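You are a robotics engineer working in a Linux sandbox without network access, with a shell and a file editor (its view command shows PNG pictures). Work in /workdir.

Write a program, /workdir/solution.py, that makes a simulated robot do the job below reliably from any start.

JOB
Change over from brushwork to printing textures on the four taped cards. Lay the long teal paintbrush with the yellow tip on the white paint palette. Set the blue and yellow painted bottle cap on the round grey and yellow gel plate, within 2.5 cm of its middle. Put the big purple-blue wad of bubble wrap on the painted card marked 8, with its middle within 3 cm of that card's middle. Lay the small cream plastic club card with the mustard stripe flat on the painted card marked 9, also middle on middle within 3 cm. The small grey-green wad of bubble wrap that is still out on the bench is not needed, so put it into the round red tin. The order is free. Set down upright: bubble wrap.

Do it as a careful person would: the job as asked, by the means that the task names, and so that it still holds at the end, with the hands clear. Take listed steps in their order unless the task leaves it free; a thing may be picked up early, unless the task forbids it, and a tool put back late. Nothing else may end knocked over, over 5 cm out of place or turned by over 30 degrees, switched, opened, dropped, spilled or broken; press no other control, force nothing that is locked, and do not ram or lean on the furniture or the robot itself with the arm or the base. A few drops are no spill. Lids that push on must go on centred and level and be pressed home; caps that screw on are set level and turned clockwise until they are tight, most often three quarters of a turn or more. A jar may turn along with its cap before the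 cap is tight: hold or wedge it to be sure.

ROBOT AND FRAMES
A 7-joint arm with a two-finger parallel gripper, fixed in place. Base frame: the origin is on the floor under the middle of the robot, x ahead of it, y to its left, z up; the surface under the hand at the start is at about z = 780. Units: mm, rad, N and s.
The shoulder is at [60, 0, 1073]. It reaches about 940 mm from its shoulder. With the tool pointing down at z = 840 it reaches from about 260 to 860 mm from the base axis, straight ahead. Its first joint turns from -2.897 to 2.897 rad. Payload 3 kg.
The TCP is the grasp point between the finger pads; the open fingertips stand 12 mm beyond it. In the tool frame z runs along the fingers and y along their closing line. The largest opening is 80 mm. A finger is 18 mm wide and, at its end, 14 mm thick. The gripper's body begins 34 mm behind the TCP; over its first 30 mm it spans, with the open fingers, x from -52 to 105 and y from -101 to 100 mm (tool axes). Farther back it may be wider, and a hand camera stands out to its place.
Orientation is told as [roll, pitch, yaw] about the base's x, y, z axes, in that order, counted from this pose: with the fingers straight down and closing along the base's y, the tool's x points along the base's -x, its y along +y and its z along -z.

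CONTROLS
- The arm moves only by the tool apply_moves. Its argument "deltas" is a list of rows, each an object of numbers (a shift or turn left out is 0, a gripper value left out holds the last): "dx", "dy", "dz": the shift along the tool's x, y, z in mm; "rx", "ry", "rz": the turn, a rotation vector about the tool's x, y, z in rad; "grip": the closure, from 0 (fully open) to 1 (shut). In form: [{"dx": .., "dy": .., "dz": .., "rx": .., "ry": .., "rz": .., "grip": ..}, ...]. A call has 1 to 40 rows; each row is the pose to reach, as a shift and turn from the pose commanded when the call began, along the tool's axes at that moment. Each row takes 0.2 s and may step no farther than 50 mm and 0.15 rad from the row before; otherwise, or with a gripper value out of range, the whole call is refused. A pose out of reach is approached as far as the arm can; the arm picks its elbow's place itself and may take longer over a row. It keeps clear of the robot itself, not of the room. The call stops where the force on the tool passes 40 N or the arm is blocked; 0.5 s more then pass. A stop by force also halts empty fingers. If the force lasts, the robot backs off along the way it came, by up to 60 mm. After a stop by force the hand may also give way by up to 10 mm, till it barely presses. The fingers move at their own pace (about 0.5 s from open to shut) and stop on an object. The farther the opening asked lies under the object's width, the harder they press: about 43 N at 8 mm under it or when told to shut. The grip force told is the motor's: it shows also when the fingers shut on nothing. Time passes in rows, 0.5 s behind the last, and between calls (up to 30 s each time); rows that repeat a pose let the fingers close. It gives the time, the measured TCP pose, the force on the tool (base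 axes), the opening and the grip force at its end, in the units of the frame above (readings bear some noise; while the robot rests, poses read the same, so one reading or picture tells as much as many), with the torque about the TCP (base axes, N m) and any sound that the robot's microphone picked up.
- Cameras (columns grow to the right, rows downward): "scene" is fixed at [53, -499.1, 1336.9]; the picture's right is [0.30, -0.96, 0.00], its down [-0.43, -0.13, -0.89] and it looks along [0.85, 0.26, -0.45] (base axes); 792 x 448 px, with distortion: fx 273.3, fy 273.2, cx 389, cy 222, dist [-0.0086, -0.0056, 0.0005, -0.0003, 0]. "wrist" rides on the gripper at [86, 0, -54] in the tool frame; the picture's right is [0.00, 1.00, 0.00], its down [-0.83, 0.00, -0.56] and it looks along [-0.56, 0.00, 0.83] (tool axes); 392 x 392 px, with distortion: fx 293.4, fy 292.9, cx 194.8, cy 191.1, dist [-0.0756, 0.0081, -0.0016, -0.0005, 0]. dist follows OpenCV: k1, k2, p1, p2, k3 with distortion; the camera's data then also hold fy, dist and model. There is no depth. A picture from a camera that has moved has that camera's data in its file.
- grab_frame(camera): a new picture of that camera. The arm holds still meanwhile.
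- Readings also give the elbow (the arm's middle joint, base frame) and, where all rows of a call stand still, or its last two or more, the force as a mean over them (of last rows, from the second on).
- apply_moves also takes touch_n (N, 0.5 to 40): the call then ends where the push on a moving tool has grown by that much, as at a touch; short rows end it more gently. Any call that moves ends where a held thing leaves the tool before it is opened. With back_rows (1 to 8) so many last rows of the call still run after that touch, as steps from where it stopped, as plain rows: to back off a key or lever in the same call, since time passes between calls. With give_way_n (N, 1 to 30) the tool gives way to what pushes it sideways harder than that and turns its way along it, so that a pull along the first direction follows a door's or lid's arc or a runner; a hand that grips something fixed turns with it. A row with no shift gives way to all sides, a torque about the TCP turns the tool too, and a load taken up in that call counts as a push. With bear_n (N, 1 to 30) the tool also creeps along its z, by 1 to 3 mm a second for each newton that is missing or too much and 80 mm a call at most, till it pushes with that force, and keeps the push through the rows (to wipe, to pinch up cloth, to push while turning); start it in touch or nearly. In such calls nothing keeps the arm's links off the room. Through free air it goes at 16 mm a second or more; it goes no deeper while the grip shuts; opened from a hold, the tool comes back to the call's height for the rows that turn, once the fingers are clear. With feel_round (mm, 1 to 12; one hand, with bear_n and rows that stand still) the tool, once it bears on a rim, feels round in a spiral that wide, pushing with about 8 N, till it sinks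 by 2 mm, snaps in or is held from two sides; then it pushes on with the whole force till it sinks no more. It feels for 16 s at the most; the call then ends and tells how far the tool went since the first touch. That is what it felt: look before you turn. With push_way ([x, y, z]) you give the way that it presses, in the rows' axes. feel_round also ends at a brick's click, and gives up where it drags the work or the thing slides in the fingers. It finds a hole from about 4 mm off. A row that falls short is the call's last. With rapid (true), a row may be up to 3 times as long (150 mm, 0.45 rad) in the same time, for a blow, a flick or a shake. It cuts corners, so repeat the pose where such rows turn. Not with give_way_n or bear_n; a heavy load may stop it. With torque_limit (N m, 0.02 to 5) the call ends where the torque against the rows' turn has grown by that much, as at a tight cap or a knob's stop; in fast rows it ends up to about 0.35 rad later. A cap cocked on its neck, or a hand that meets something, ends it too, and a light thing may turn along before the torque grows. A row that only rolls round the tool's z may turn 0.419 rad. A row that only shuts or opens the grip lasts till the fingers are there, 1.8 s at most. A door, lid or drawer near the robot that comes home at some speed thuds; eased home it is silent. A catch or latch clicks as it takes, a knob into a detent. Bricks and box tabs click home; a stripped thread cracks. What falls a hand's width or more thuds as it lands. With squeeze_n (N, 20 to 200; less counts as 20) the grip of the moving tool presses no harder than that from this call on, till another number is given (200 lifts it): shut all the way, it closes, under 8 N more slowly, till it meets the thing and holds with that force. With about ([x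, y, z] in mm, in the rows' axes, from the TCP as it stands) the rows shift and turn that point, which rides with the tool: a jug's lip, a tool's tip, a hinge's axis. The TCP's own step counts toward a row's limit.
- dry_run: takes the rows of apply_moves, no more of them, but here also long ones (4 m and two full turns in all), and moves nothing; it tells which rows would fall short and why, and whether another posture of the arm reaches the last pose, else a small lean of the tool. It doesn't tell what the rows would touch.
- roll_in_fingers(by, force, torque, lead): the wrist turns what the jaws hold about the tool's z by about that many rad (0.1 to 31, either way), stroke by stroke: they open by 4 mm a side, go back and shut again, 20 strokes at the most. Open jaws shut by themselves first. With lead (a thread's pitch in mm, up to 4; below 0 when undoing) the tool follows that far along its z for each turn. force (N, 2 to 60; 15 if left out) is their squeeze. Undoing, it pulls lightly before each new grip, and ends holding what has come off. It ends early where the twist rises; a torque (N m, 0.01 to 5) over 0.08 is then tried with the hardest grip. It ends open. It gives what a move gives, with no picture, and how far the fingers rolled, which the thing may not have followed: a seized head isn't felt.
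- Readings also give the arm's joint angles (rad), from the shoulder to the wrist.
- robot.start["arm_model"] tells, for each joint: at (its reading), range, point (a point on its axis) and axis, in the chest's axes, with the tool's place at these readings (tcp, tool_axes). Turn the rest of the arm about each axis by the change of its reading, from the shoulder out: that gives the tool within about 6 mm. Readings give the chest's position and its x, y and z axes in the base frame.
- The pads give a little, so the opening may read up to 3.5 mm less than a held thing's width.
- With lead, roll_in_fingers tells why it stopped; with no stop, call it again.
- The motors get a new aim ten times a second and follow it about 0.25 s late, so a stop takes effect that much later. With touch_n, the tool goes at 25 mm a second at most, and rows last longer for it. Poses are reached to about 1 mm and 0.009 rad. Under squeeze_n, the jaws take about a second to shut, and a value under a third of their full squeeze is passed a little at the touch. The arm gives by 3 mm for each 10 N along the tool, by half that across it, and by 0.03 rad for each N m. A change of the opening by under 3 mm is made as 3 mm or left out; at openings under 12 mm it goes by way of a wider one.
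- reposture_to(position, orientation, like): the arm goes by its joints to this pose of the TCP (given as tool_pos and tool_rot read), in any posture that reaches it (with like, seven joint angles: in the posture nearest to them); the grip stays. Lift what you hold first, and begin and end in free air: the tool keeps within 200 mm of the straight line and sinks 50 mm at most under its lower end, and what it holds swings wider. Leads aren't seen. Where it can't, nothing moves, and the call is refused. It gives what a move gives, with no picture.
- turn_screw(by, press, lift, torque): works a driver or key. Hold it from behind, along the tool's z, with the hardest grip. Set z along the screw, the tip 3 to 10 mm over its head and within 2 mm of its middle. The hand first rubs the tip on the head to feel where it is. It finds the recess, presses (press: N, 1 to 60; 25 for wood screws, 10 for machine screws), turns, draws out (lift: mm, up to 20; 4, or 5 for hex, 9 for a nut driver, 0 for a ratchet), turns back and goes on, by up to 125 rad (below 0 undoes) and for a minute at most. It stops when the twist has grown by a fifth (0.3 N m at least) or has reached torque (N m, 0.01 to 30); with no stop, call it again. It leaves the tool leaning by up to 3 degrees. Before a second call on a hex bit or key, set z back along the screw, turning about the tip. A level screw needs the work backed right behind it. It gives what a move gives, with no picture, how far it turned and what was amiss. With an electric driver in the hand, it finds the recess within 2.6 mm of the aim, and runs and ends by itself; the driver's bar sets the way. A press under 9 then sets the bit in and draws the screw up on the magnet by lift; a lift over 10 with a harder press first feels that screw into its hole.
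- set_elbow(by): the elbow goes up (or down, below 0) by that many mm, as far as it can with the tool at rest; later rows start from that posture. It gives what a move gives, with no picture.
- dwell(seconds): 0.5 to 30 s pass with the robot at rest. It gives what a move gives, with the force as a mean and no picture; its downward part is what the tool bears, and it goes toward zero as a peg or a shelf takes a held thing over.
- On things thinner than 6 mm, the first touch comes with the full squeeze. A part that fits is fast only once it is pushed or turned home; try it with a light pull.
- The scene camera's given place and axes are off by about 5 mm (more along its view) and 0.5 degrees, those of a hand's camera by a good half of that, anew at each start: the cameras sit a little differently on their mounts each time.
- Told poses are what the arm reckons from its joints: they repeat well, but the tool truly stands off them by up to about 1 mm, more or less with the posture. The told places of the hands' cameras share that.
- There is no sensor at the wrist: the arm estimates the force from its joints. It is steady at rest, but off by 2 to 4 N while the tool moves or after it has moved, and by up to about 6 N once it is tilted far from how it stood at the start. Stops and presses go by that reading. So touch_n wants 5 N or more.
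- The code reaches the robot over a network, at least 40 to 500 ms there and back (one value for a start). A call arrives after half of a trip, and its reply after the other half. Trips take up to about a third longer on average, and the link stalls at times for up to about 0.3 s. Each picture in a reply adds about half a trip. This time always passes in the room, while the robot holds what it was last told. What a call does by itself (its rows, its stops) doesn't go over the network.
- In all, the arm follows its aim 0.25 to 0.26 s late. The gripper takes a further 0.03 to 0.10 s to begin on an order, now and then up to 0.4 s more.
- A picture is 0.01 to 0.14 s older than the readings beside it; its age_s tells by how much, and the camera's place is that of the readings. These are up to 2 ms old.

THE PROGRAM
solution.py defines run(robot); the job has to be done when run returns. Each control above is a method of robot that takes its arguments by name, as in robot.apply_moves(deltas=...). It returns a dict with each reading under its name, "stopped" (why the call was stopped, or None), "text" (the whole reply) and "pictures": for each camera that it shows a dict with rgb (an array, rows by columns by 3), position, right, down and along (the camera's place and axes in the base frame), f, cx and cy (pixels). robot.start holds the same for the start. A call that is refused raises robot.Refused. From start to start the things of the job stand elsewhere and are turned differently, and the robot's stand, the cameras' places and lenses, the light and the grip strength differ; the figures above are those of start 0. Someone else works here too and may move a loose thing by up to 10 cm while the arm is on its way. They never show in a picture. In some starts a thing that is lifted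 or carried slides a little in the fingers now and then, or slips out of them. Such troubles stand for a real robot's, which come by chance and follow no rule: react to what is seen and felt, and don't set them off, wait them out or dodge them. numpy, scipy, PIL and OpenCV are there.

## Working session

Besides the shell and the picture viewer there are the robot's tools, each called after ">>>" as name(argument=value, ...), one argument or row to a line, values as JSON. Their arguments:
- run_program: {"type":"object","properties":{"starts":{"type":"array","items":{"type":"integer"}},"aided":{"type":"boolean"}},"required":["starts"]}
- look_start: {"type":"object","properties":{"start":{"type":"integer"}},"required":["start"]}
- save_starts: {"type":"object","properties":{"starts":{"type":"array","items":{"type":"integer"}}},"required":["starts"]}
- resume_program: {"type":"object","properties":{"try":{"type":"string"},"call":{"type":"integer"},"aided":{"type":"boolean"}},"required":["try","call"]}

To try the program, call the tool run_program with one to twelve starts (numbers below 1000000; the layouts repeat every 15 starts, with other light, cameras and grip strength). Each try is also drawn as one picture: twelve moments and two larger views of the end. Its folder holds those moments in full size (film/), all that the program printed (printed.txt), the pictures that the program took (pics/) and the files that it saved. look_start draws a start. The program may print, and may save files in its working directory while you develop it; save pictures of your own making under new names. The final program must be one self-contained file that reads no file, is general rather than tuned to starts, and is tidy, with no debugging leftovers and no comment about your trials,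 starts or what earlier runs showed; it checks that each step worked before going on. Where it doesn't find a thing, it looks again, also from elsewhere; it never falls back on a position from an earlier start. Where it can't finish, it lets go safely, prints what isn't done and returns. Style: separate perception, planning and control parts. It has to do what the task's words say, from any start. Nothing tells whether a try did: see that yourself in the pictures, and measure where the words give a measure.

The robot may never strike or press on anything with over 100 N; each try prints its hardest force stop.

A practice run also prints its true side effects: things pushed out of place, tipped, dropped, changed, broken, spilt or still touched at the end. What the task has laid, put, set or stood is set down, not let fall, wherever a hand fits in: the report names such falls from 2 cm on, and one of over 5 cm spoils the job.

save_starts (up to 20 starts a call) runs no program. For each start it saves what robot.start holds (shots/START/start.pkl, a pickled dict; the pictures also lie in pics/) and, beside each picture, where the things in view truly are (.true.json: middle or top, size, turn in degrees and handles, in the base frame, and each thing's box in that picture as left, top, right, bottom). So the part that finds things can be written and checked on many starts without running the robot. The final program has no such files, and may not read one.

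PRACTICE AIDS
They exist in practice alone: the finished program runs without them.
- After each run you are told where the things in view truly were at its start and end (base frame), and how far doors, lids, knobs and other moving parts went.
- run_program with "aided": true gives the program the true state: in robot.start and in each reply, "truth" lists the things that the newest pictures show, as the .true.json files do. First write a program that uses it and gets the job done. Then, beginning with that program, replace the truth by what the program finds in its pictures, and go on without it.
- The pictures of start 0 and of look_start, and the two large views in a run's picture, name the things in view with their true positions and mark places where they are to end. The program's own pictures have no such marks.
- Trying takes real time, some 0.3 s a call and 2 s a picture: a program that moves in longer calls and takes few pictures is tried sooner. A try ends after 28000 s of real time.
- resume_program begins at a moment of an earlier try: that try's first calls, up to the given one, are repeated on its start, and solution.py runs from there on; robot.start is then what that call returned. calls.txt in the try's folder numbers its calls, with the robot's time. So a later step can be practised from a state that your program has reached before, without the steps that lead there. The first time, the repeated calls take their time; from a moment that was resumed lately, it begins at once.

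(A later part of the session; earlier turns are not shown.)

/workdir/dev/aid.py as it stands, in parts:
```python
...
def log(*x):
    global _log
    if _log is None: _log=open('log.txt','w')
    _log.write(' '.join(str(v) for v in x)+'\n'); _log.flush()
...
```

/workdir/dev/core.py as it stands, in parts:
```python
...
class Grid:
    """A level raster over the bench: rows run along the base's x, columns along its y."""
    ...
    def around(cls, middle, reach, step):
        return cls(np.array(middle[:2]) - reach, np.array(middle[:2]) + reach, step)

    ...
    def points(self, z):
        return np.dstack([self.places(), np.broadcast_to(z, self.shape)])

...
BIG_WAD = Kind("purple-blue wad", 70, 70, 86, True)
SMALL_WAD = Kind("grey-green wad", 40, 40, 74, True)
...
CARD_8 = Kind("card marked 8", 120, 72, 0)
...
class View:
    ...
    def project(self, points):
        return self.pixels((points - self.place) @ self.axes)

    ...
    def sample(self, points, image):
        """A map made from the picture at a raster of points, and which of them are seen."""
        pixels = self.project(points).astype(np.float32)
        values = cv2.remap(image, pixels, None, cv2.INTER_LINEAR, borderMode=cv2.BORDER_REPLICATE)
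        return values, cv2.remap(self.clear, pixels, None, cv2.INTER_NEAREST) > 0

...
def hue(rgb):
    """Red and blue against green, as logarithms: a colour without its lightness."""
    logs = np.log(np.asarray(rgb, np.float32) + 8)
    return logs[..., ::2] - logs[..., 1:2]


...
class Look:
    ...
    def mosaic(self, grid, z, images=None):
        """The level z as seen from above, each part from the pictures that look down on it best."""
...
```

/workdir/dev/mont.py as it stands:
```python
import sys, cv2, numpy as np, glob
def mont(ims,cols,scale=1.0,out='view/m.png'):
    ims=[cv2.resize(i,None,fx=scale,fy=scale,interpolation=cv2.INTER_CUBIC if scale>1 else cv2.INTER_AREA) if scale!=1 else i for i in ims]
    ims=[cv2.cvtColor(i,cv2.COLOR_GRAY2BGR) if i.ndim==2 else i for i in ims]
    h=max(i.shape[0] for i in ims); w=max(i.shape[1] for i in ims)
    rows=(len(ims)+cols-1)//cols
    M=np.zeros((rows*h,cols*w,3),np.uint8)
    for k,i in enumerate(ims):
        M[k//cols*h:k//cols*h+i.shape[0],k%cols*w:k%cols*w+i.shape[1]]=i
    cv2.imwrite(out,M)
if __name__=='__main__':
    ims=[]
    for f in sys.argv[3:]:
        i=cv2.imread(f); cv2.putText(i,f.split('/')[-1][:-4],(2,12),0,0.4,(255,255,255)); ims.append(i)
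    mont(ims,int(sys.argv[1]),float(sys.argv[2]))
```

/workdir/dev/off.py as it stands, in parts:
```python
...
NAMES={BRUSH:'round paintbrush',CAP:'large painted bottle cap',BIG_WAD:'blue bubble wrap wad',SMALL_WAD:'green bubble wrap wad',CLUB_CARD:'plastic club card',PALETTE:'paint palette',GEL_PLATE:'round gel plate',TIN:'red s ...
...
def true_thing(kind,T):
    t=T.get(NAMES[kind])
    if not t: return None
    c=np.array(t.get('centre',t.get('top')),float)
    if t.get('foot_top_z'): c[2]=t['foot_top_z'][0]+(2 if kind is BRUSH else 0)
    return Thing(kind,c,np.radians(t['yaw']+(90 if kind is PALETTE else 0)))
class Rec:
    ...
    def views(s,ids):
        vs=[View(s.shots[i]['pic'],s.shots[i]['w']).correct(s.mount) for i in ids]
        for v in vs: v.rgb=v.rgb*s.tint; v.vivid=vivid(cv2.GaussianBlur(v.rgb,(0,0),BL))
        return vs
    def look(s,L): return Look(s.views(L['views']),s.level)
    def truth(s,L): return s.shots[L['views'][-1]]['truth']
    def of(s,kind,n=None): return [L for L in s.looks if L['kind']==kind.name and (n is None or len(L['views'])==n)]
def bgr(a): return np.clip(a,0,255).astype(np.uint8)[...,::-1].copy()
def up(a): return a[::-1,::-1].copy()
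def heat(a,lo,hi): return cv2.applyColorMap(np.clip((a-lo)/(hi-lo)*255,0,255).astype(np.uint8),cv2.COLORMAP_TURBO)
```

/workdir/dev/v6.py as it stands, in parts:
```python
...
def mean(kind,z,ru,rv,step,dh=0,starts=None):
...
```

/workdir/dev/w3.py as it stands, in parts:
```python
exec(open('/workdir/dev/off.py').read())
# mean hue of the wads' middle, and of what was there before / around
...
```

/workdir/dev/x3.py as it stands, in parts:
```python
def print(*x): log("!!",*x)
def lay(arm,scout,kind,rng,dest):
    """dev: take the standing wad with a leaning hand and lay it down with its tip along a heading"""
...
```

>>> run_program(
  starts=[21,23,26,28],
  aided=true,
)

```text
start 21: the program ran to its end; ended at 272 s after 184 calls; force stops 0; side effects: wrap blue tipped; picture: runs/017_start21/film.png
truly, at the start (base frame, mm): round paintbrush middle [632.0, 242.0, 787.0], turned 75.0 degrees; paint palette middle [625.0, 397.0, 788.0], turned -89.0 degrees; large painted bottle cap middle [309.0, 536.0, 784.0], turned 149.0 degrees; round gel plate middle [774.0, 415.0, 784.0], turned -90.0 degrees; blue bubble wrap wad middle [440.0, 286.0, 823.0], turned 46.0 degrees; number 8 card top [775.0, 243.0, 782.0], turned -90.0 degrees; green bubble wrap wad middle [346.0, 424.0, 817.0], turned 128.0 degrees; red scrap tin middle [403.0, -83.0, 819.0], turned -54.0 degrees; plastic club card middle [330.0, 287.0, 797.0], turned -90.0 degrees; number 9 card top [678.0, 88.0, 782.0], turned -90.0 degrees; pliers handle middle [437.0, 232.0, 784.0], turned to 4.4 degrees (shut 0.0, open 40.0); teal pliers middle [421.0, 217.0, 784.0], turned -105.0 degrees; black marker middle [503.0, 452.0, 788.0], turned -137.0 degrees; ochre paint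 tube cap middle [563.0, 510.0, 799.0], turned 118.0 degrees; white paper scrap middle [554.0, 554.0, 780.0], its own corners [[520.0, 559.0, 780.0], [528.0, 494.0, 780.0], [583.0, 570.0, 780.0], [583.0, 597.0, 780.0]], 100% lying open; ochre paint tube middle [607.0, 534.0, 791.0], turned 118.0 degrees
truly, at the end (base frame, mm): round paintbrush middle [632.0, 242.0, 787.0], turned 75.0 degrees; paint palette middle [625.0, 397.0, 788.0], turned -89.0 degrees; large painted bottle cap middle [309.0, 536.0, 784.0], turned 149.0 degrees; round gel plate middle [774.0, 415.0, 784.0], turned -90.0 degrees; blue bubble wrap wad middle [432.0, 300.0, 807.0], turned -12.0 degrees; number 8 card top [775.0, 243.0, 782.0], turned -90.0 degrees; green bubble wrap wad middle [323.0, 413.0, 796.0], turned 165.0 degrees; red scrap tin middle [403.0, -83.0, 819.0], turned -54.0 degrees; plastic club card middle [330.0, 287.0, 797.0], turned -90.0 degrees; number 9 card top [678.0, 88.0, 782.0], turned -90.0 degrees; water mister pump middle [786.0, -59.0, 915.0], slid to -0.0 (shut 0.0, open 6.0); water mister middle [786.0, -59.0, 842.0], turned 110.0 degrees; light blue pliers middle [878.0, -197.0, 855.0], turned -168.0 degrees; embossing stylus middle [904.0, -181.0, 856.0], turned 152.0 degrees; black pen middle [928.0, -153.0, 849.0], turned 45.0 degrees; grey paper folder middle [946.0, -158.0, 856.0], turned 50.0 degrees
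truly, parts that move: pliers handle turns from 0 (shut) to 40 (open) degrees: 4.4 at the start, 4.4 to 4.4 on the way, 4.4 at the end; punch button slides from 0 (shut) to 4 (open) mm: -0 at the start, -0 to -0 on the way, -0 at the end; water mister pump slides from 0 (shut) to 6 (open) mm: -0 at the start, -0 to -0 on the way, -0 at the end; front art card turns from 0 (shut) to -138 (open) degrees: 0 at the start, 0 to 0 on the way, 0 at the end

start 23: the program ran to its end; ended at 251 s after 184 calls; force stops 0; side effects: wrap blue tipped; picture: runs/017_start23/film.png
truly, at the start (base frame, mm): round paintbrush middle [682.0, 192.0, 787.0], turned 75.0 degrees; paint palette middle [675.0, 347.0, 788.0], turned -89.0 degrees; large painted bottle cap middle [361.0, 383.0, 784.0], turned -153.0 degrees; round gel plate middle [824.0, 365.0, 784.0], turned -90.0 degrees; blue bubble wrap wad middle [524.0, 297.0, 823.0], turned -168.0 degrees; number 8 card top [825.0, 193.0, 782.0], turned -90.0 degrees; green bubble wrap wad middle [304.0, 283.0, 817.0], turned -18.0 degrees; red scrap tin middle [422.0, -3.0, 819.0], turned 59.0 degrees; plastic club card middle [380.0, 237.0, 797.0], turned -90.0 degrees; number 9 card top [728.0, 38.0, 782.0], turned -90.0 degrees
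truly, at the end (base frame, mm): round paintbrush middle [682.0, 192.0, 787.0], turned 75.0 degrees; paint palette middle [675.0, 347.0, 788.0], turned -89.0 degrees; large painted bottle cap middle [361.0, 383.0, 784.0], turned -153.0 degrees; round gel plate middle [824.0, 365.0, 784.0], turned -90.0 degrees; blue bubble wrap wad middle [536.0, 286.0, 806.0], turned 49.0 degrees; number 8 card top [825.0, 193.0, 782.0], turned -90.0 degrees; green bubble wrap wad middle [306.0, 264.0, 796.0], turned -24.0 degrees; red scrap tin middle [422.0, -3.0, 819.0], turned 59.0 degrees; plastic club card middle [380.0, 237.0, 797.0], turned -90.0 degrees; number 9 card top [728.0, 38.0, 782.0], turned -90.0 degrees; water mister pump middle [836.0, -109.0, 915.0], slid to -0.0 (shut 0.0, open 6.0); water mister middle [836.0, -109.0, 842.0], turned 110.0 degrees; short flat brush middle [771.0, -154.0, 785.0], turned -158.0 degrees; blue paper offcut middle [781.0, -136.0, 782.0], its own corners [[724.0, -105.0, 782.0], [723.0, -173.0, 782.0], [836.0, -173.0, 782.0], [831.0, -80.0, 782.0]], 100% lying open; wooden spool middle [894.0, -118.0, 799.0], turned 25.0 degrees; right tape strip middle [790.0, -34.0, 782.0], turned -90.0 degrees
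truly, parts that move: pliers handle turns from 0 (shut) to 40 (open) degrees: 4.4 at the start, 4.4 to 4.4 on the way, 4.4 at the end; punch button slides from 0 (shut) to 4 (open) mm: -0 at the start, -0 to -0 on the way, -0 at the end; water mister pump slides from 0 (shut) to 6 (open) mm: -0 at the start, -0 to -0 on the way, -0 at the end; date stamp handle slides from 0 (shut) to 12 (open) mm: -0 at the start, -0 to -0 on the way, -0 at the end

start 26: the program ran to its end; ended at 268 s after 186 calls; force stops 0; side effects: wrap blue tipped; picture: runs/017_start26/film.png
truly, at the start (base frame, mm): round paintbrush middle [682.0, 192.0, 787.0], turned 75.0 degrees; paint palette middle [675.0, 347.0, 788.0], turned -89.0 degrees; large painted bottle cap middle [378.0, 128.0, 784.0], turned 141.0 degrees; round gel plate middle [824.0, 365.0, 784.0], turned -90.0 degrees; blue bubble wrap wad middle [509.0, 274.0, 823.0], turned 21.0 degrees; number 8 card top [825.0, 193.0, 782.0], turned -90.0 degrees; green bubble wrap wad middle [260.0, 417.0, 817.0], turned -171.0 degrees; red scrap tin middle [379.0, -170.0, 819.0], turned -148.0 degrees; plastic club card middle [380.0, 237.0, 797.0], turned -90.0 degrees; number 9 card top [728.0, 38.0, 782.0], turned -90.0 degrees; teal pliers middle [471.0, 167.0, 784.0], turned -105.0 degrees; pliers handle middle [487.0, 182.0, 784.0], turned to 4.4 degrees (shut 0.0, open 40.0); purple stencil middle [342.0, -210.0, 845.0], turned -131.0 degrees; bottom tape strip middle [688.0, 113.0, 783.0], turned -90.0 degrees; grey bubble wrap wad middle [405.0, -203.0, 821.0], turned -142.0 degrees; black marker middle [553.0, 402.0, 788.0], turned -137.0 degrees
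truly, at the end (base frame, mm): round paintbrush middle [682.0, 192.0, 787.0], turned 75.0 degrees; paint palette middle [675.0, 347.0, 788.0], turned -89.0 degrees; large painted bottle cap middle [378.0, 128.0, 784.0], turned 141.0 degrees; round gel plate middle [824.0, 365.0, 784.0], turned -90.0 degrees; blue bubble wrap wad middle [493.0, 275.0, 807.0], turned 54.0 degrees; number 8 card top [825.0, 193.0, 782.0], turned -90.0 degrees; green bubble wrap wad middle [253.0, 417.0, 793.0], turned -114.0 degrees; red scrap tin middle [379.0, -170.0, 819.0], turned -148.0 degrees; plastic club card middle [380.0, 237.0, 797.0], turned -90.0 degrees; number 9 card top [728.0, 38.0, 782.0], turned -90.0 degrees; water mister pump middle [836.0, -109.0, 915.0], slid to -0.0 (shut 0.0, open 6.0); water mister middle [836.0, -109.0, 842.0], turned 110.0 degrees; short flat brush middle [771.0, -154.0, 785.0], turned -158.0 degrees; blue paper offcut middle [781.0, -136.0, 782.0], its own corners [[724.0, -105.0, 782.0], [723.0, -173.0, 782.0], [836.0, -173.0, 782.0], [831.0, -80.0, 782.0]], 100% lying open; white paper sheet middle [759.0, -220.0, 781.0], its own corners [[691.0, -124.0, 782.0], [711.0, -307.0, 780.0], [829.0, -324.0, 780.0], [805.0, -125.0, 782.0]], 100% lying open; blue roll-off sheet middle [786.0, -219.0, 782.0], its own corners [[671.0, -144.0, 783.0], [704.0, -328.0, 780.0], [772.0, -346.0, 781.0], [868.0, -140.0, 782.0]], 100% lying open
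truly, parts that move: pliers handle turns from 0 (shut) to 40 (open) degrees: 4.4 at the start, 4.4 to 4.4 on the way, 4.4 at the end; punch button slides from 0 (shut) to 4 (open) mm: -0 at the start, -0 to -0 on the way, -0 at the end; water mister pump slides from 0 (shut) to 6 (open) mm: -0 at the start, -0 to -0 on the way, -0 at the end

start 28: the program ran to its end; ended at 255 s after 184 calls; force stops 0; side effects: wrap blue tipped; picture: runs/017_start28/film.png
truly, at the start (base frame, mm): round paintbrush middle [632.0, 92.0, 787.0], turned 75.0 degrees; paint palette middle [625.0, 246.0, 788.0], turned -89.0 degrees; large painted bottle cap middle [358.0, 426.0, 784.0], turned -177.0 degrees; round gel plate middle [774.0, 265.0, 784.0], turned -90.0 degrees; blue bubble wrap wad middle [404.0, -13.0, 823.0], turned 138.0 degrees; number 8 card top [775.0, 93.0, 782.0], turned -90.0 degrees; green bubble wrap wad middle [217.0, 268.0, 817.0], turned 114.0 degrees; red scrap tin middle [380.0, -201.0, 819.0], turned -120.0 degrees; plastic club card middle [330.0, 137.0, 797.0], turned -90.0 degrees; number 9 card top [678.0, -62.0, 782.0], turned -90.0 degrees; purple stencil middle [366.0, -254.0, 845.0], turned -103.0 degrees; grey bubble wrap wad middle [419.0, -218.0, 821.0], turned -114.0 degrees; teal pliers middle [421.0, 67.0, 784.0], turned -105.0 degrees; pliers handle middle [437.0, 82.0, 784.0], turned to 4.4 degrees (shut 0.0, open 40.0)
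truly, at the end (base frame, mm): round paintbrush middle [632.0, 92.0, 787.0], turned 75.0 degrees; paint palette middle [625.0, 246.0, 788.0], turned -89.0 degrees; large painted bottle cap middle [358.0, 426.0, 784.0], turned -177.0 degrees; round gel plate middle [774.0, 265.0, 784.0], turned -90.0 degrees; blue bubble wrap wad middle [416.0, -12.0, 806.0], turned 177.0 degrees; number 8 card top [775.0, 93.0, 782.0], turned -90.0 degrees; green bubble wrap wad middle [235.0, 269.0, 793.0], turned 22.0 degrees; red scrap tin middle [380.0, -201.0, 819.0], turned -120.0 degrees; plastic club card middle [330.0, 137.0, 797.0], turned -90.0 degrees; number 9 card top [678.0, -62.0, 782.0], turned -90.0 degrees; water mister pump middle [786.0, -209.0, 915.0], slid to -0.0 (shut 0.0, open 6.0); water mister middle [786.0, -209.0, 842.0], turned 110.0 degrees; right tape strip middle [740.0, -134.0, 782.0], turned -90.0 degrees; front art card middle [951.0, -172.0, 846.0], turned to 0.0 degrees (shut 0.0, open -138.0); wooden spool middle [844.0, -218.0, 799.0], turned 25.0 degrees; wooden spool middle [868.0, -211.0, 800.0], turned -92.0 degrees
truly, parts that move: pliers handle turns from 0 (shut) to 40 (open) degrees: 4.4 at the start, 4.4 to 4.4 on the way, 4.4 at the end; punch button slides from 0 (shut) to 4 (open) mm: -0 at the start, -0 to -0 on the way, -0 at the end; water mister pump slides from 0 (shut) to 6 (open) mm: -0 at the start, -0 to -0 on the way, -0 at the end; front art card turns from 0 (shut) to -138 (open) degrees: 0 at the start, 0 to 0 on the way, 0 at the end; date stamp handle slides from 0 (shut) to 12 (open) mm: -0 at the start, -0 to -0 on the way, -0 at the end
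```

```bash
cd /workdir; grep -h '!!' runs/017_*/log.txt | cut -c4-270; cat > dev/v9.py <<'E'
exec(open('/workdir/dev/off.py').read())
ims=[]
for d in sorted(glob.glob('runs/017*')):
    R=Rec(d)
    for kind in (BIG_WAD,SMALL_WAD):
        Ls=[L for L in R.of(kind) if len(L['views'])<13]
        for L in [Ls[1]]+Ls[-3:]:
            v=R.views(L['views'])[0]; t=R.truth(L)[NAMES[kind]]; c=np.array(t['centre'],float)
            if len(L['views'])==5: im=up(v.sample(Grid.around(c,56,0.7).points(c[2]),v.rgb)[0])
            else:
                s=int(293*56/np.linalg.norm(c-v.place)); im=cv2.resize(cv2.getRectSubPix(v.rgb,(2*s,2*s),tuple(map(float,v.project(c)))),(161,161),interpolation=cv2.INTER_CUBIC)
            im=bgr(im); cv2.putText(im,f"{R.start} t{t['tilt']} z{c[2]:.0f}",(3,14),0,0.45,(255,255,255),1); ims.append(im)
mont(ims,8)
E
python3 dev/v9.py
```

```text
laid purple-blue wad tip heading -170.0 {'name': 'blue bubble wrap wad', 'centre': [432.0, 300.0, 807.0], 'size': [70.0, 66.0, 86.0], 'yaw': -12.0, 'tilt': 109, 'foot_top_z': [754.0, 860.0]}
laid grey-green wad tip heading 80.0 {'name': 'green bubble wrap wad', 'centre': [323.0, 413.0, 796.0], 'size': [34.0, 40.0, 74.0], 'yaw': 165.0, 'tilt': 89, 'foot_top_z': [771.0, 822.0]}
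laid purple-blue wad tip heading 60.0 {'name': 'blue bubble wrap wad', 'centre': [536.0, 286.0, 806.0], 'size': [70.0, 66.0, 86.0], 'yaw': 49.0, 'tilt': 105, 'foot_top_z': [759.0, 852.0]}
laid grey-green wad tip heading 50.0 {'name': 'green bubble wrap wad', 'centre': [306.0, 264.0, 796.0], 'size': [34.0, 40.0, 74.0], 'yaw': -24.0, 'tilt': 95, 'foot_top_z': [769.0, 822.0]}
laid purple-blue wad tip heading -100.0 {'name': 'blue bubble wrap wad', 'centre': [493.0, 275.0, 807.0], 'size': [70.0, 66.0, 86.0], 'yaw': 54.0, 'tilt': 109, 'foot_top_z': [754.0, 860.0]}
laid grey-green wad tip heading 10.0 {'name': 'green bubble wrap wad', 'centre': [253.0, 417.0, 793.0], 'size': [34.0, 40.0, 74.0], 'yaw': -114.0, 'tilt': 102, 'foot_top_z': [764.0, 822.0]}
laid purple-blue wad tip heading -100.0 {'name': 'blue bubble wrap wad', 'centre': [416.0, -12.0, 806.0], 'size': [70.0, 66.0, 86.0], 'yaw': 177.0, 'tilt': 102, 'foot_top_z': [762.0, 849.0]}
laid grey-green wad tip heading 140.0 {'name': 'green bubble wrap wad', 'centre': [235.0, 269.0, 793.0], 'size': [34.0, 40.0, 74.0], 'yaw': 22.0, 'tilt': 102, 'foot_top_z': [764.0, 822.0]}
```

View /workdir/view/m.png

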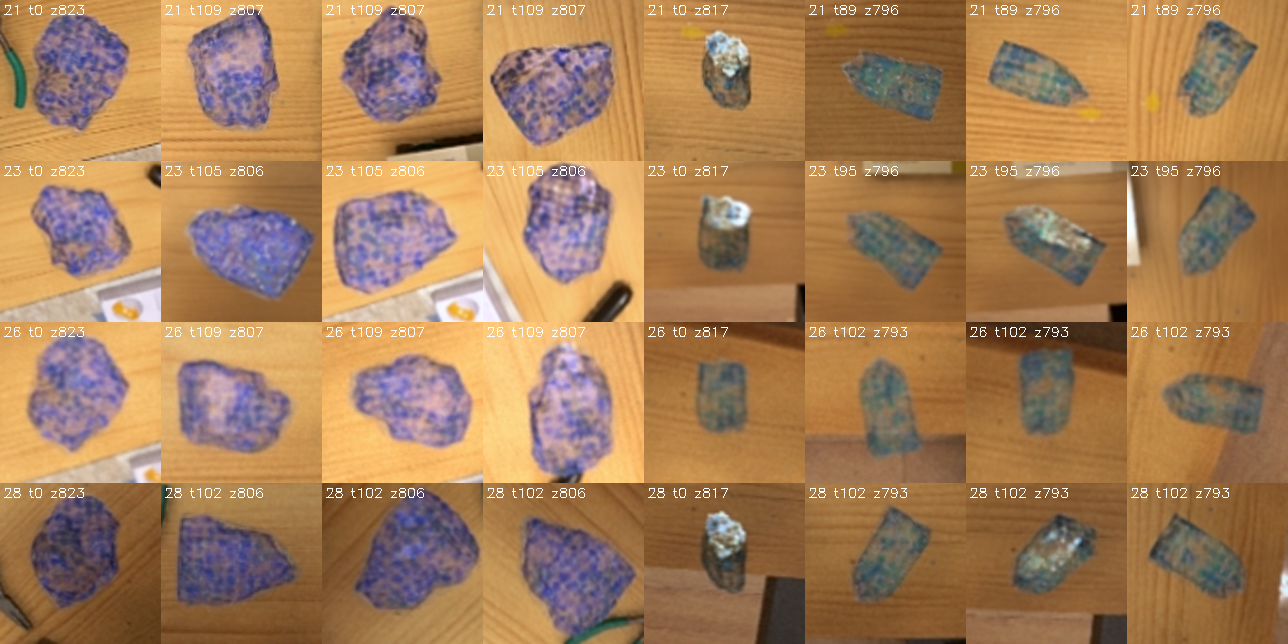

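```bash
cd /workdir
cat > dev/w3.py <<'E'
exec(open('/workdir/dev/off.py').read())
# mean hue of the wads' middle, and of what was there before / around
for kind in (BIG_WAD,SMALL_WAD):
  for which in (0,-1):
    out=[]
    for d in sorted(glob.glob('runs/01[014]*')):
        R=Rec(d); L=R.of(kind,5)[which]; t=R.truth(L)[NAMES[kind]]; c=np.array(t['centre'],float)
        g=Grid.around(c,kind.width*0.25,1.0); hs=[]
        for v in R.views(L['views']):
            val=v.sample(g.points(c[2]),cv2.GaussianBlur(v.rgb,(0,0),1.5))[0]; h=hue(val).reshape(-1,2); hs.append([*h.mean(0),*h.std(0),val[...,1].mean()])
        out.append(np.mean(hs,0))
    print(kind.name,which); print(np.percentile(out,[0,50,100],axis=0))
R=Rec('runs/014_start27')
ims=[]
for d in ('014_start27','011_start21','014_start28','014_start25'):
    R=Rec('runs/'+d); c=true_thing(CARD_8,R.truth(R.looks[0])).foot; g=Grid.around(c,80,0.8)
    back=R.look(R.looks[0]).mosaic(g,782)[0]; L=R.of(BIG_WAD,5)[-1]; v=R.views(L['views'])[0]; now=v.sample(g.points(782),v.rgb)[0]
    dh=hue(cv2.GaussianBlur(now,(0,0),3))-hue(cv2.GaussianBlur(back,(0,0),3)); dl=np.log(cv2.GaussianBlur(now,(0,0),3)[...,1]/cv2.GaussianBlur(back,(0,0),3)[...,1])
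    ims+=[bgr(back),bgr(now),heat(dh[...,0],-0.6,0.6),heat(dh[...,1],-0.6,0.6),heat(dl-np.median(dl),-0.6,0.6)]
mont(ims,5)
E
python3 dev/w3.py
```

```text
purple-blue wad 0
[[  0.06   0.28   0.04   0.07  63.7 ]
 [  0.1    0.31   0.05   0.08 114.13]
 [  0.12   0.35   0.05   0.1  135.68]]
purple-blue wad -1
[[ -0.21   0.41   0.07   0.09 111.7 ]
 [ -0.16   0.47   0.08   0.11 130.24]
 [ -0.12   0.52   0.09   0.12 149.76]]
grey-green wad 0
[[ -0.1   -0.1    0.06   0.07  83.95]
 [ -0.04  -0.07   0.07   0.09 120.28]
 [ -0.    -0.03   0.09   0.1  159.61]]
grey-green wad -1
[[ -0.32  -0.07   0.04   0.06  55.91]
 [ -0.23   0.     0.05   0.06  69.88]
 [ -0.03   0.12   0.07   0.09 128.21]]
```

View /workdir/view/m.png

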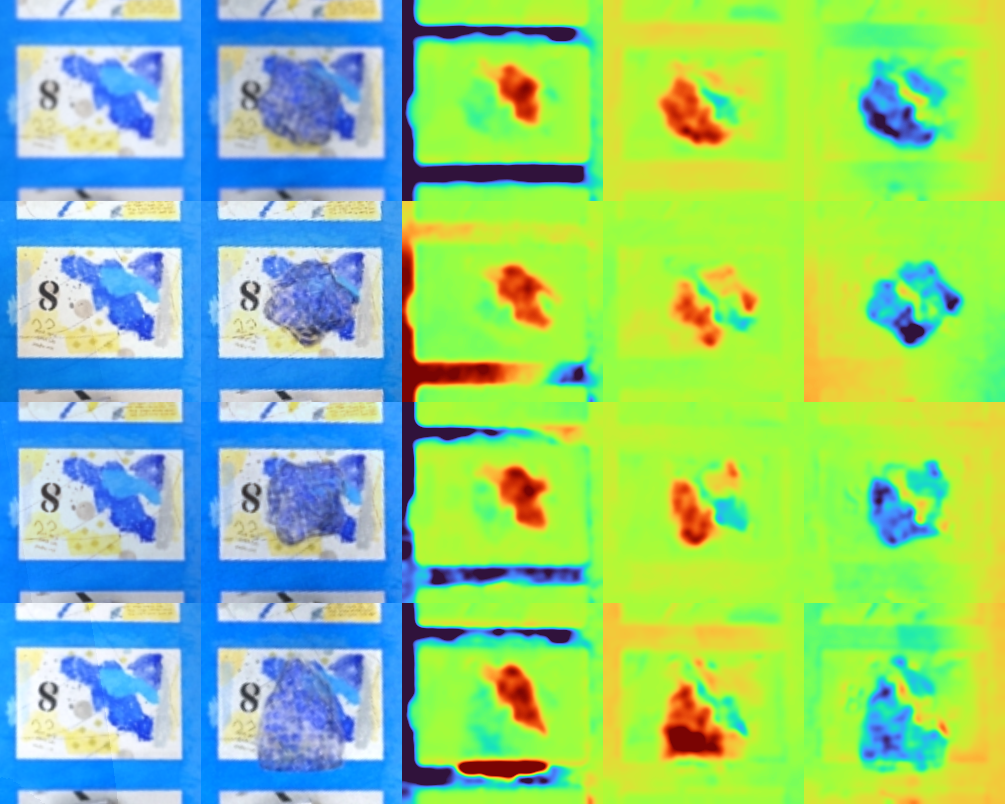

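```bash
cd /workdir && cat build.sh && wc -l src/*.py dev/*.py && cat src/a_head.py src/b_views.py
```

```text
#!/bin/bash
# build.sh final | stub | dev [watch height]
cd /workdir; cat src/[a-f]_*.py > dev/core.py
if [ "$1" = final ]; then cp dev/core.py solution.py
else (cat dev/core.py; echo "STUB=$([ "$1" = stub ] && echo True || echo False); WATCH=${2:-0}"; cat dev/aid.py) > solution.py; fi
python3 -c "import solution"
   131 src/a_head.py
   156 src/b_views.py
   267 src/c_find.py
   251 src/d_plan.py
   121 src/e_arm.py
   292 src/f_job.py
    77 dev/aid.py
  1218 dev/core.py
    23 dev/e1.py
    12 dev/e2.py
    16 dev/e3.py
     8 dev/e4.py
    29 dev/e5.py
    44 dev/e6.py
    55 dev/kin.py
   141 dev/lib.py
    63 dev/lib0.py
    23 dev/lib1.py
    15 dev/mont.py
    31 dev/off.py
   149 dev/old_head.py
    13 dev/t1.py
    11 dev/t2.py
    42 dev/t3.py
    41 dev/t4.py
    15 dev/t5.py
    17 dev/t6.py
     8 dev/t7.py
    19 dev/tab.py
    16 dev/u1.py
     8 dev/u2.py
     8 dev/u3.py
    12 dev/u4.py
    13 dev/u5.py
    13 dev/v1.py
    11 dev/v2.py
    21 dev/v3.py
     9 dev/v4.py
    16 dev/v5.py
    26 dev/v6.py
    16 dev/v7.py
     8 dev/v8.py
    13 dev/v9.py
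    17 dev/w1.py
    26 dev/w2.py
    20 dev/w3.py
    20 dev/x1.py
    33 dev/x2.py
    29 dev/x3.py
  3623 total
"""Changes the bench over from brushwork to printing textures.

Parts: geometry, perception, planning, control, and the job that ties them together.
Lengths are in mm, angles in rad and places in the robot's base frame.
"""
import functools
import itertools
from dataclasses import dataclass

import cv2
import numpy as np
from scipy import fft, ndimage, optimize
from scipy.spatial.transform import Rotation

# ======================================================================== geometry

UP = np.array([0.0, 0.0, 1.0])
TOOL_DOWN = np.diag([-1.0, 1.0, -1.0])
CAMERA_PLACE = np.array([86.0, 0.0, -54.0])
CAMERA_AXES = np.array([[0.0, -0.827, -0.562], [1.0, 0.0, 0.0], [0.0, -0.562, 0.827]])
CAMERA_TILT = np.arcsin(0.562)
WIDE_OPEN = 80.0
FINGERTIP = 12.0
FINGER_THICKNESS = 14.0
ROUGH_LEVEL = 780.0


class Trouble(Exception):
    """A step did not go as it should."""


def unit(vectors):
    return vectors / np.linalg.norm(vectors, axis=-1, keepdims=True)


def wrapped(angle):
    return (angle + np.pi) % (2 * np.pi) - np.pi


def level_way(heading):
    return np.array([np.cos(heading), np.sin(heading), 0.0])


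def apart(first, second):
    """The distance between two places as seen from above."""
    return np.linalg.norm(np.asarray(first)[..., :2] - np.asarray(second)[..., :2], axis=-1)


def hand_turn(yaw, pitch=0.0, roll=0.0):
    return Rotation.from_euler("xyz", [roll, pitch, yaw]).as_matrix() @ TOOL_DOWN


@dataclass(frozen=True)
class Pose:
    """The place of the TCP and the tool's axes (as columns)."""
    place: np.ndarray
    turn: np.ndarray

    def shifted(self, shift):
        return Pose(self.place + shift, self.turn)

    def at_height(self, z):
        return self.shifted((z - self.place[2]) * UP)


class Grid:
    """A level raster over the bench: rows run along the base's x, columns along its y."""

    def __init__(self, low, high, step):
        self.low, self.step = np.array(low[:2], float), step
        self.shape = tuple(int(n) + 1 for n in np.round((np.array(high[:2]) - self.low) / step))

    @classmethod
    def around(cls, middle, reach, step):
        return cls(np.array(middle[:2]) - reach, np.array(middle[:2]) + reach, step)

    def places(self):
        return self.place(np.moveaxis(np.indices(self.shape), 0, -1))

    def points(self, z):
        return np.dstack([self.places(), np.broadcast_to(z, self.shape)])

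    def place(self, cell):
        return self.low + self.step * np.asarray(cell, float)

    def cell(self, place):
        return (np.asarray(place)[..., :2] - self.low) / self.step


@dataclass(frozen=True)
class Kind:
    """A kind of thing, with its size."""
    name: str
    length: float
    width: float
    height: float
    is_round: bool = False


BRUSH = Kind("paintbrush", 200, 8, 8)
CAP = Kind("bottle cap", 31, 31, 9, True)
BIG_WAD = Kind("purple-blue wad", 70, 70, 86, True)
SMALL_WAD = Kind("grey-green wad", 40, 40, 74, True)
CLUB_CARD = Kind("club card", 86, 54, 1)
PALETTE = Kind("palette", 144, 114, 12)
GEL_PLATE = Kind("gel plate", 76, 76, 5, True)
TIN = Kind("red tin", 141, 141, 78, True)
CARD_8 = Kind("card marked 8", 120, 72, 0)
CARD_9 = Kind("card marked 9", 120, 72, 0)


@dataclass(frozen=True)
class Thing:
    """A thing as it was seen: the middle of its foot and the heading of its length."""
    kind: Kind
    foot: np.ndarray
    heading: float = 0.0

    @property
    def top(self):
        return self.foot + self.kind.height * UP

    def beyond(self, places):
        """How far places lie outside the thing's outline; negative inside."""
        offset = np.asarray(places)[..., :2] - self.foot[:2]
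        if self.kind.is_round:
            return np.linalg.norm(offset, axis=-1) - self.kind.width / 2
        along, across = level_way(self.heading)[:2], level_way(self.heading + np.pi / 2)[:2]
        return np.maximum(np.abs(offset @ along) - self.kind.length / 2,
                          np.abs(offset @ across) - self.kind.width / 2)


# ======================================================================== perception: pictures


class View:
    """One picture of the hand camera, with the camera's place."""

    def __init__(self, picture, opening):
        self.rgb = np.asarray(picture["rgb"], np.float32)
        self.told_place = np.array(picture["position"], float)
        axes = np.column_stack([picture["right"], picture["down"], picture["along"]])
        self.told_axes = Rotation.from_matrix(axes).as_matrix()
        self.matrix = np.array([[picture["f"], 0, picture["cx"]],
                                [0, picture.get("fy", picture["f"]), picture["cy"]], [0, 0, 1]])
        self.lens = np.array(picture.get("dist", np.zeros(5)), float)
        self.place, self.axes = self.told_place, self.told_axes
        self.clear = self.without_fingers(opening)

    def correct(self, mount):
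        """Applies the mount's error: a shift and a turn in the camera's own axes."""
        self.place = self.told_place + self.told_axes @ mount[:3]
        self.axes = self.told_axes @ Rotation.from_rotvec(mount[3:]).as_matrix()
        return self

    def without_fingers(self, opening):
        """The mask of the pixels that the fingers leave clear."""
        clear = np.ones(self.rgb.shape[:2], np.uint8)
        for side in (-1, 1):
            corners = np.array([[x, side * (opening / 2 + y), z] for x in (-14, 14)
                                for y, z in ((-3, 15), (18, 15), (-3, -34), (34, -34))])
            pixels = self.pixels((corners - CAMERA_PLACE) @ CAMERA_AXES)
            cv2.fillConvexPoly(clear, cv2.convexHull(pixels.astype(np.int32)), 0)
        return clear

    def pixels(self, local):
        depth = np.maximum(local[..., 2], 1.0)
        x, y = np.clip(local[..., 0] / depth, -1.5, 1.5), np.clip(local[..., 1] / depth, -1.5, 1.5)
        k1, k2, p1, p2, k3 = self.lens
        r2 = x * x + y * y
        gain = 1 + r2 * (k1 + r2 * (k2 + r2 * k3))
        bent = np.stack([x * gain + 2 * p1 * x * y + p2 * (r2 + 2 * x * x),
                         y * gain + 2 * p2 * x * y + p1 * (r2 + 2 * y * y)], -1)
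        return bent * self.matrix.diagonal()[:2] + self.matrix[:2, 2]

    def project(self, points):
        return self.pixels((points - self.place) @ self.axes)

    def local_rays(self, pixels):
        flat = cv2.undistortPoints(np.asarray(pixels, float).reshape(-1, 1, 2), self.matrix, self.lens)[:, 0]
        return unit(np.column_stack([flat, np.ones(len(flat))]))

    def sample(self, points, image):
        """A map made from the picture at a raster of points, and which of them are seen."""
        pixels = self.project(points).astype(np.float32)
        values = cv2.remap(image, pixels, None, cv2.INTER_LINEAR, borderMode=cv2.BORDER_REPLICATE)
        return values, cv2.remap(self.clear, pixels, None, cv2.INTER_NEAREST) > 0

    def target(self, z):
        """Where the middle of the picture meets the level z."""
        return self.place + self.axes[:, 2] * (z - self.place[2]) / self.axes[2, 2]

    def steepness(self, points):
        """The cosine of the angle by which the sight of points leans off the vertical."""
        return unit(self.place - points)[..., 2]

    def shows(self, points, border):
        """Which points lie clear of the fingers and by a border inside the picture."""
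        inner = cv2.erode(self.clear, np.ones((2 * border + 1,) * 2, np.uint8), borderValue=0)
        return ndimage.map_coordinates(inner, self.project(points).T[::-1], order=0) > 0

    def from_level(self, z):
        """The homography from the level z to the undistorted picture."""
        return self.matrix @ self.axes.T @ np.column_stack([[1, 0, 0], [0, 1, 0], z * UP - self.place])


def matched_rays(views):
    """Features seen in two pictures: the pictures' numbers and the rays in their cameras' axes."""
    sift, matcher = cv2.SIFT_create(900, contrastThreshold=0.015, enable_precise_upscale=True), cv2.BFMatcher()
    found = []
    for view in views:
        grey = cv2.cvtColor(view.rgb.astype(np.uint8), cv2.COLOR_RGB2GRAY)
        spots, looks = sift.detectAndCompute(grey, view.clear)
        found.append((view.local_rays([spot.pt for spot in spots]), looks) if len(spots) > 1 else None)
    matches = []
    for i, j in itertools.combinations(range(len(views)), 2):
        if found[i] and found[j] and 50 < np.linalg.norm(views[i].place - views[j].place) < 400:
            for best, second in matcher.knnMatch(found[i][1], found[j][1], k=2):
                if best.distance < 0.7 * second.distance:
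                    matches.append([i, j, *found[i][0][best.queryIdx], *found[j][0][best.trainIdx]])
    matches = np.array(matches).reshape(-1, 8)
    return matches[:, 0].astype(int), matches[:, 1].astype(int), matches[:, 2:5], matches[:, 5:]


def calibrate(views):
    """The error of the hand camera's mount, and the bench's level, from overlapping pictures."""
    first, second, rays_1, rays_2 = matched_rays(views)

    def meet(mount):
        places = np.array([view.correct(mount).place for view in views])
        axes = np.array([view.axes for view in views])
        a, b = np.einsum("nij,nj->ni", axes[first], rays_1), np.einsum("nij,nj->ni", axes[second], rays_2)
        base, normal = places[second] - places[first], np.cross(a, b)
        size = np.linalg.norm(normal, axis=1) + 1e-6
        depth = np.sum(np.cross(base, b) * normal, 1) / size ** 2
        return np.sum(base * normal, 1) / size, places[first, 2] + a[:, 2] * depth

    def misfit(mount):
        return np.concatenate([meet(mount)[0][good], mount / [3, 3, 3, 0.006, 0.006, 0.006]])

    mount = np.zeros(6)
    for limit in (12.0, 2.0):
        gaps, heights = meet(mount)
        good = (np.abs(gaps) < limit) & (np.abs(heights - ROUGH_LEVEL - 50) < 100)
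        if good.sum() < 30:
            raise Trouble("the pictures have too little in common")
        mount = optimize.least_squares(misfit, mount, loss="soft_l1", f_scale=0.5,
                                       x_scale=[1, 1, 1, 0.003, 0.003, 0.003]).x
    heights = meet(mount)[1][good]
    near = np.abs(heights[:, None] - heights) < 2
    return mount, float(np.median(heights[near[near.sum(1).argmax()]]))


def fine_detail(view):
    """The undistorted picture's fine detail, with the mask of clear pixels as a fourth channel."""
    image = np.log(cv2.GaussianBlur(view.rgb, (0, 0), 0.8) + 12)
    detail = image - cv2.GaussianBlur(image, (0, 0), 4)
    return cv2.undistort(np.dstack([detail, view.clear.astype(np.float32)]), view.matrix, view.lens)


def raised_points(views, level):
    """Points on the raised things in the first view, by sweeping a level plane through all views."""
    def overlap(a, b):
        return cv2.GaussianBlur(np.einsum("ijk,ijk->ij", a[..., :3], b[..., :3]), (0, 0), 2.2)

    main, details = views[0], [fine_detail(view) for view in views]
    grain = 0.015 ** 2
    own = overlap(details[0], details[0]) + grain
    heights = np.concatenate([-np.geomspace(800, 12, 22), np.arange(-4, 60, 4), np.arange(60, 200, 3)])
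    scores = []
    for z in level + heights:
        likeness = []
        for view, detail in zip(views[1:], details[1:]):
            warp = view.from_level(z) @ np.linalg.inv(main.from_level(z))
            moved = cv2.warpPerspective(detail, warp, own.shape[::-1], flags=cv2.INTER_LINEAR | cv2.WARP_INVERSE_MAP)
            likeness.append((moved[..., 3] > 0.99) * overlap(details[0], moved)
                            / np.sqrt(own * (overlap(moved, moved) + grain)))
        scores.append((np.sum(likeness, 0) - np.min(likeness, 0)) / (len(likeness) - 1))
    scores = np.array(scores)
    found, best = heights[scores.argmax(0)], scores.max(0)
    rival = np.where(np.abs(heights[:, None, None] - found) > 20, scores, -1).max(0)
    sure = (best > 0.6) & (best > rival + 0.1) & (details[0][..., 3] > 0.99)
    found = cv2.filterSpeckles(np.where(sure, found, -999).astype(np.int16), -999, 40, 6)[0]
    rows, columns = np.nonzero(found >= 12)
    rays = np.column_stack([columns, rows, np.ones(len(rows))]) @ np.linalg.inv(main.matrix).T @ main.axes.T
    return main.place + rays * ((level + found[rows, columns] - main.place[2]) / rays[:, 2])[:, None]
```

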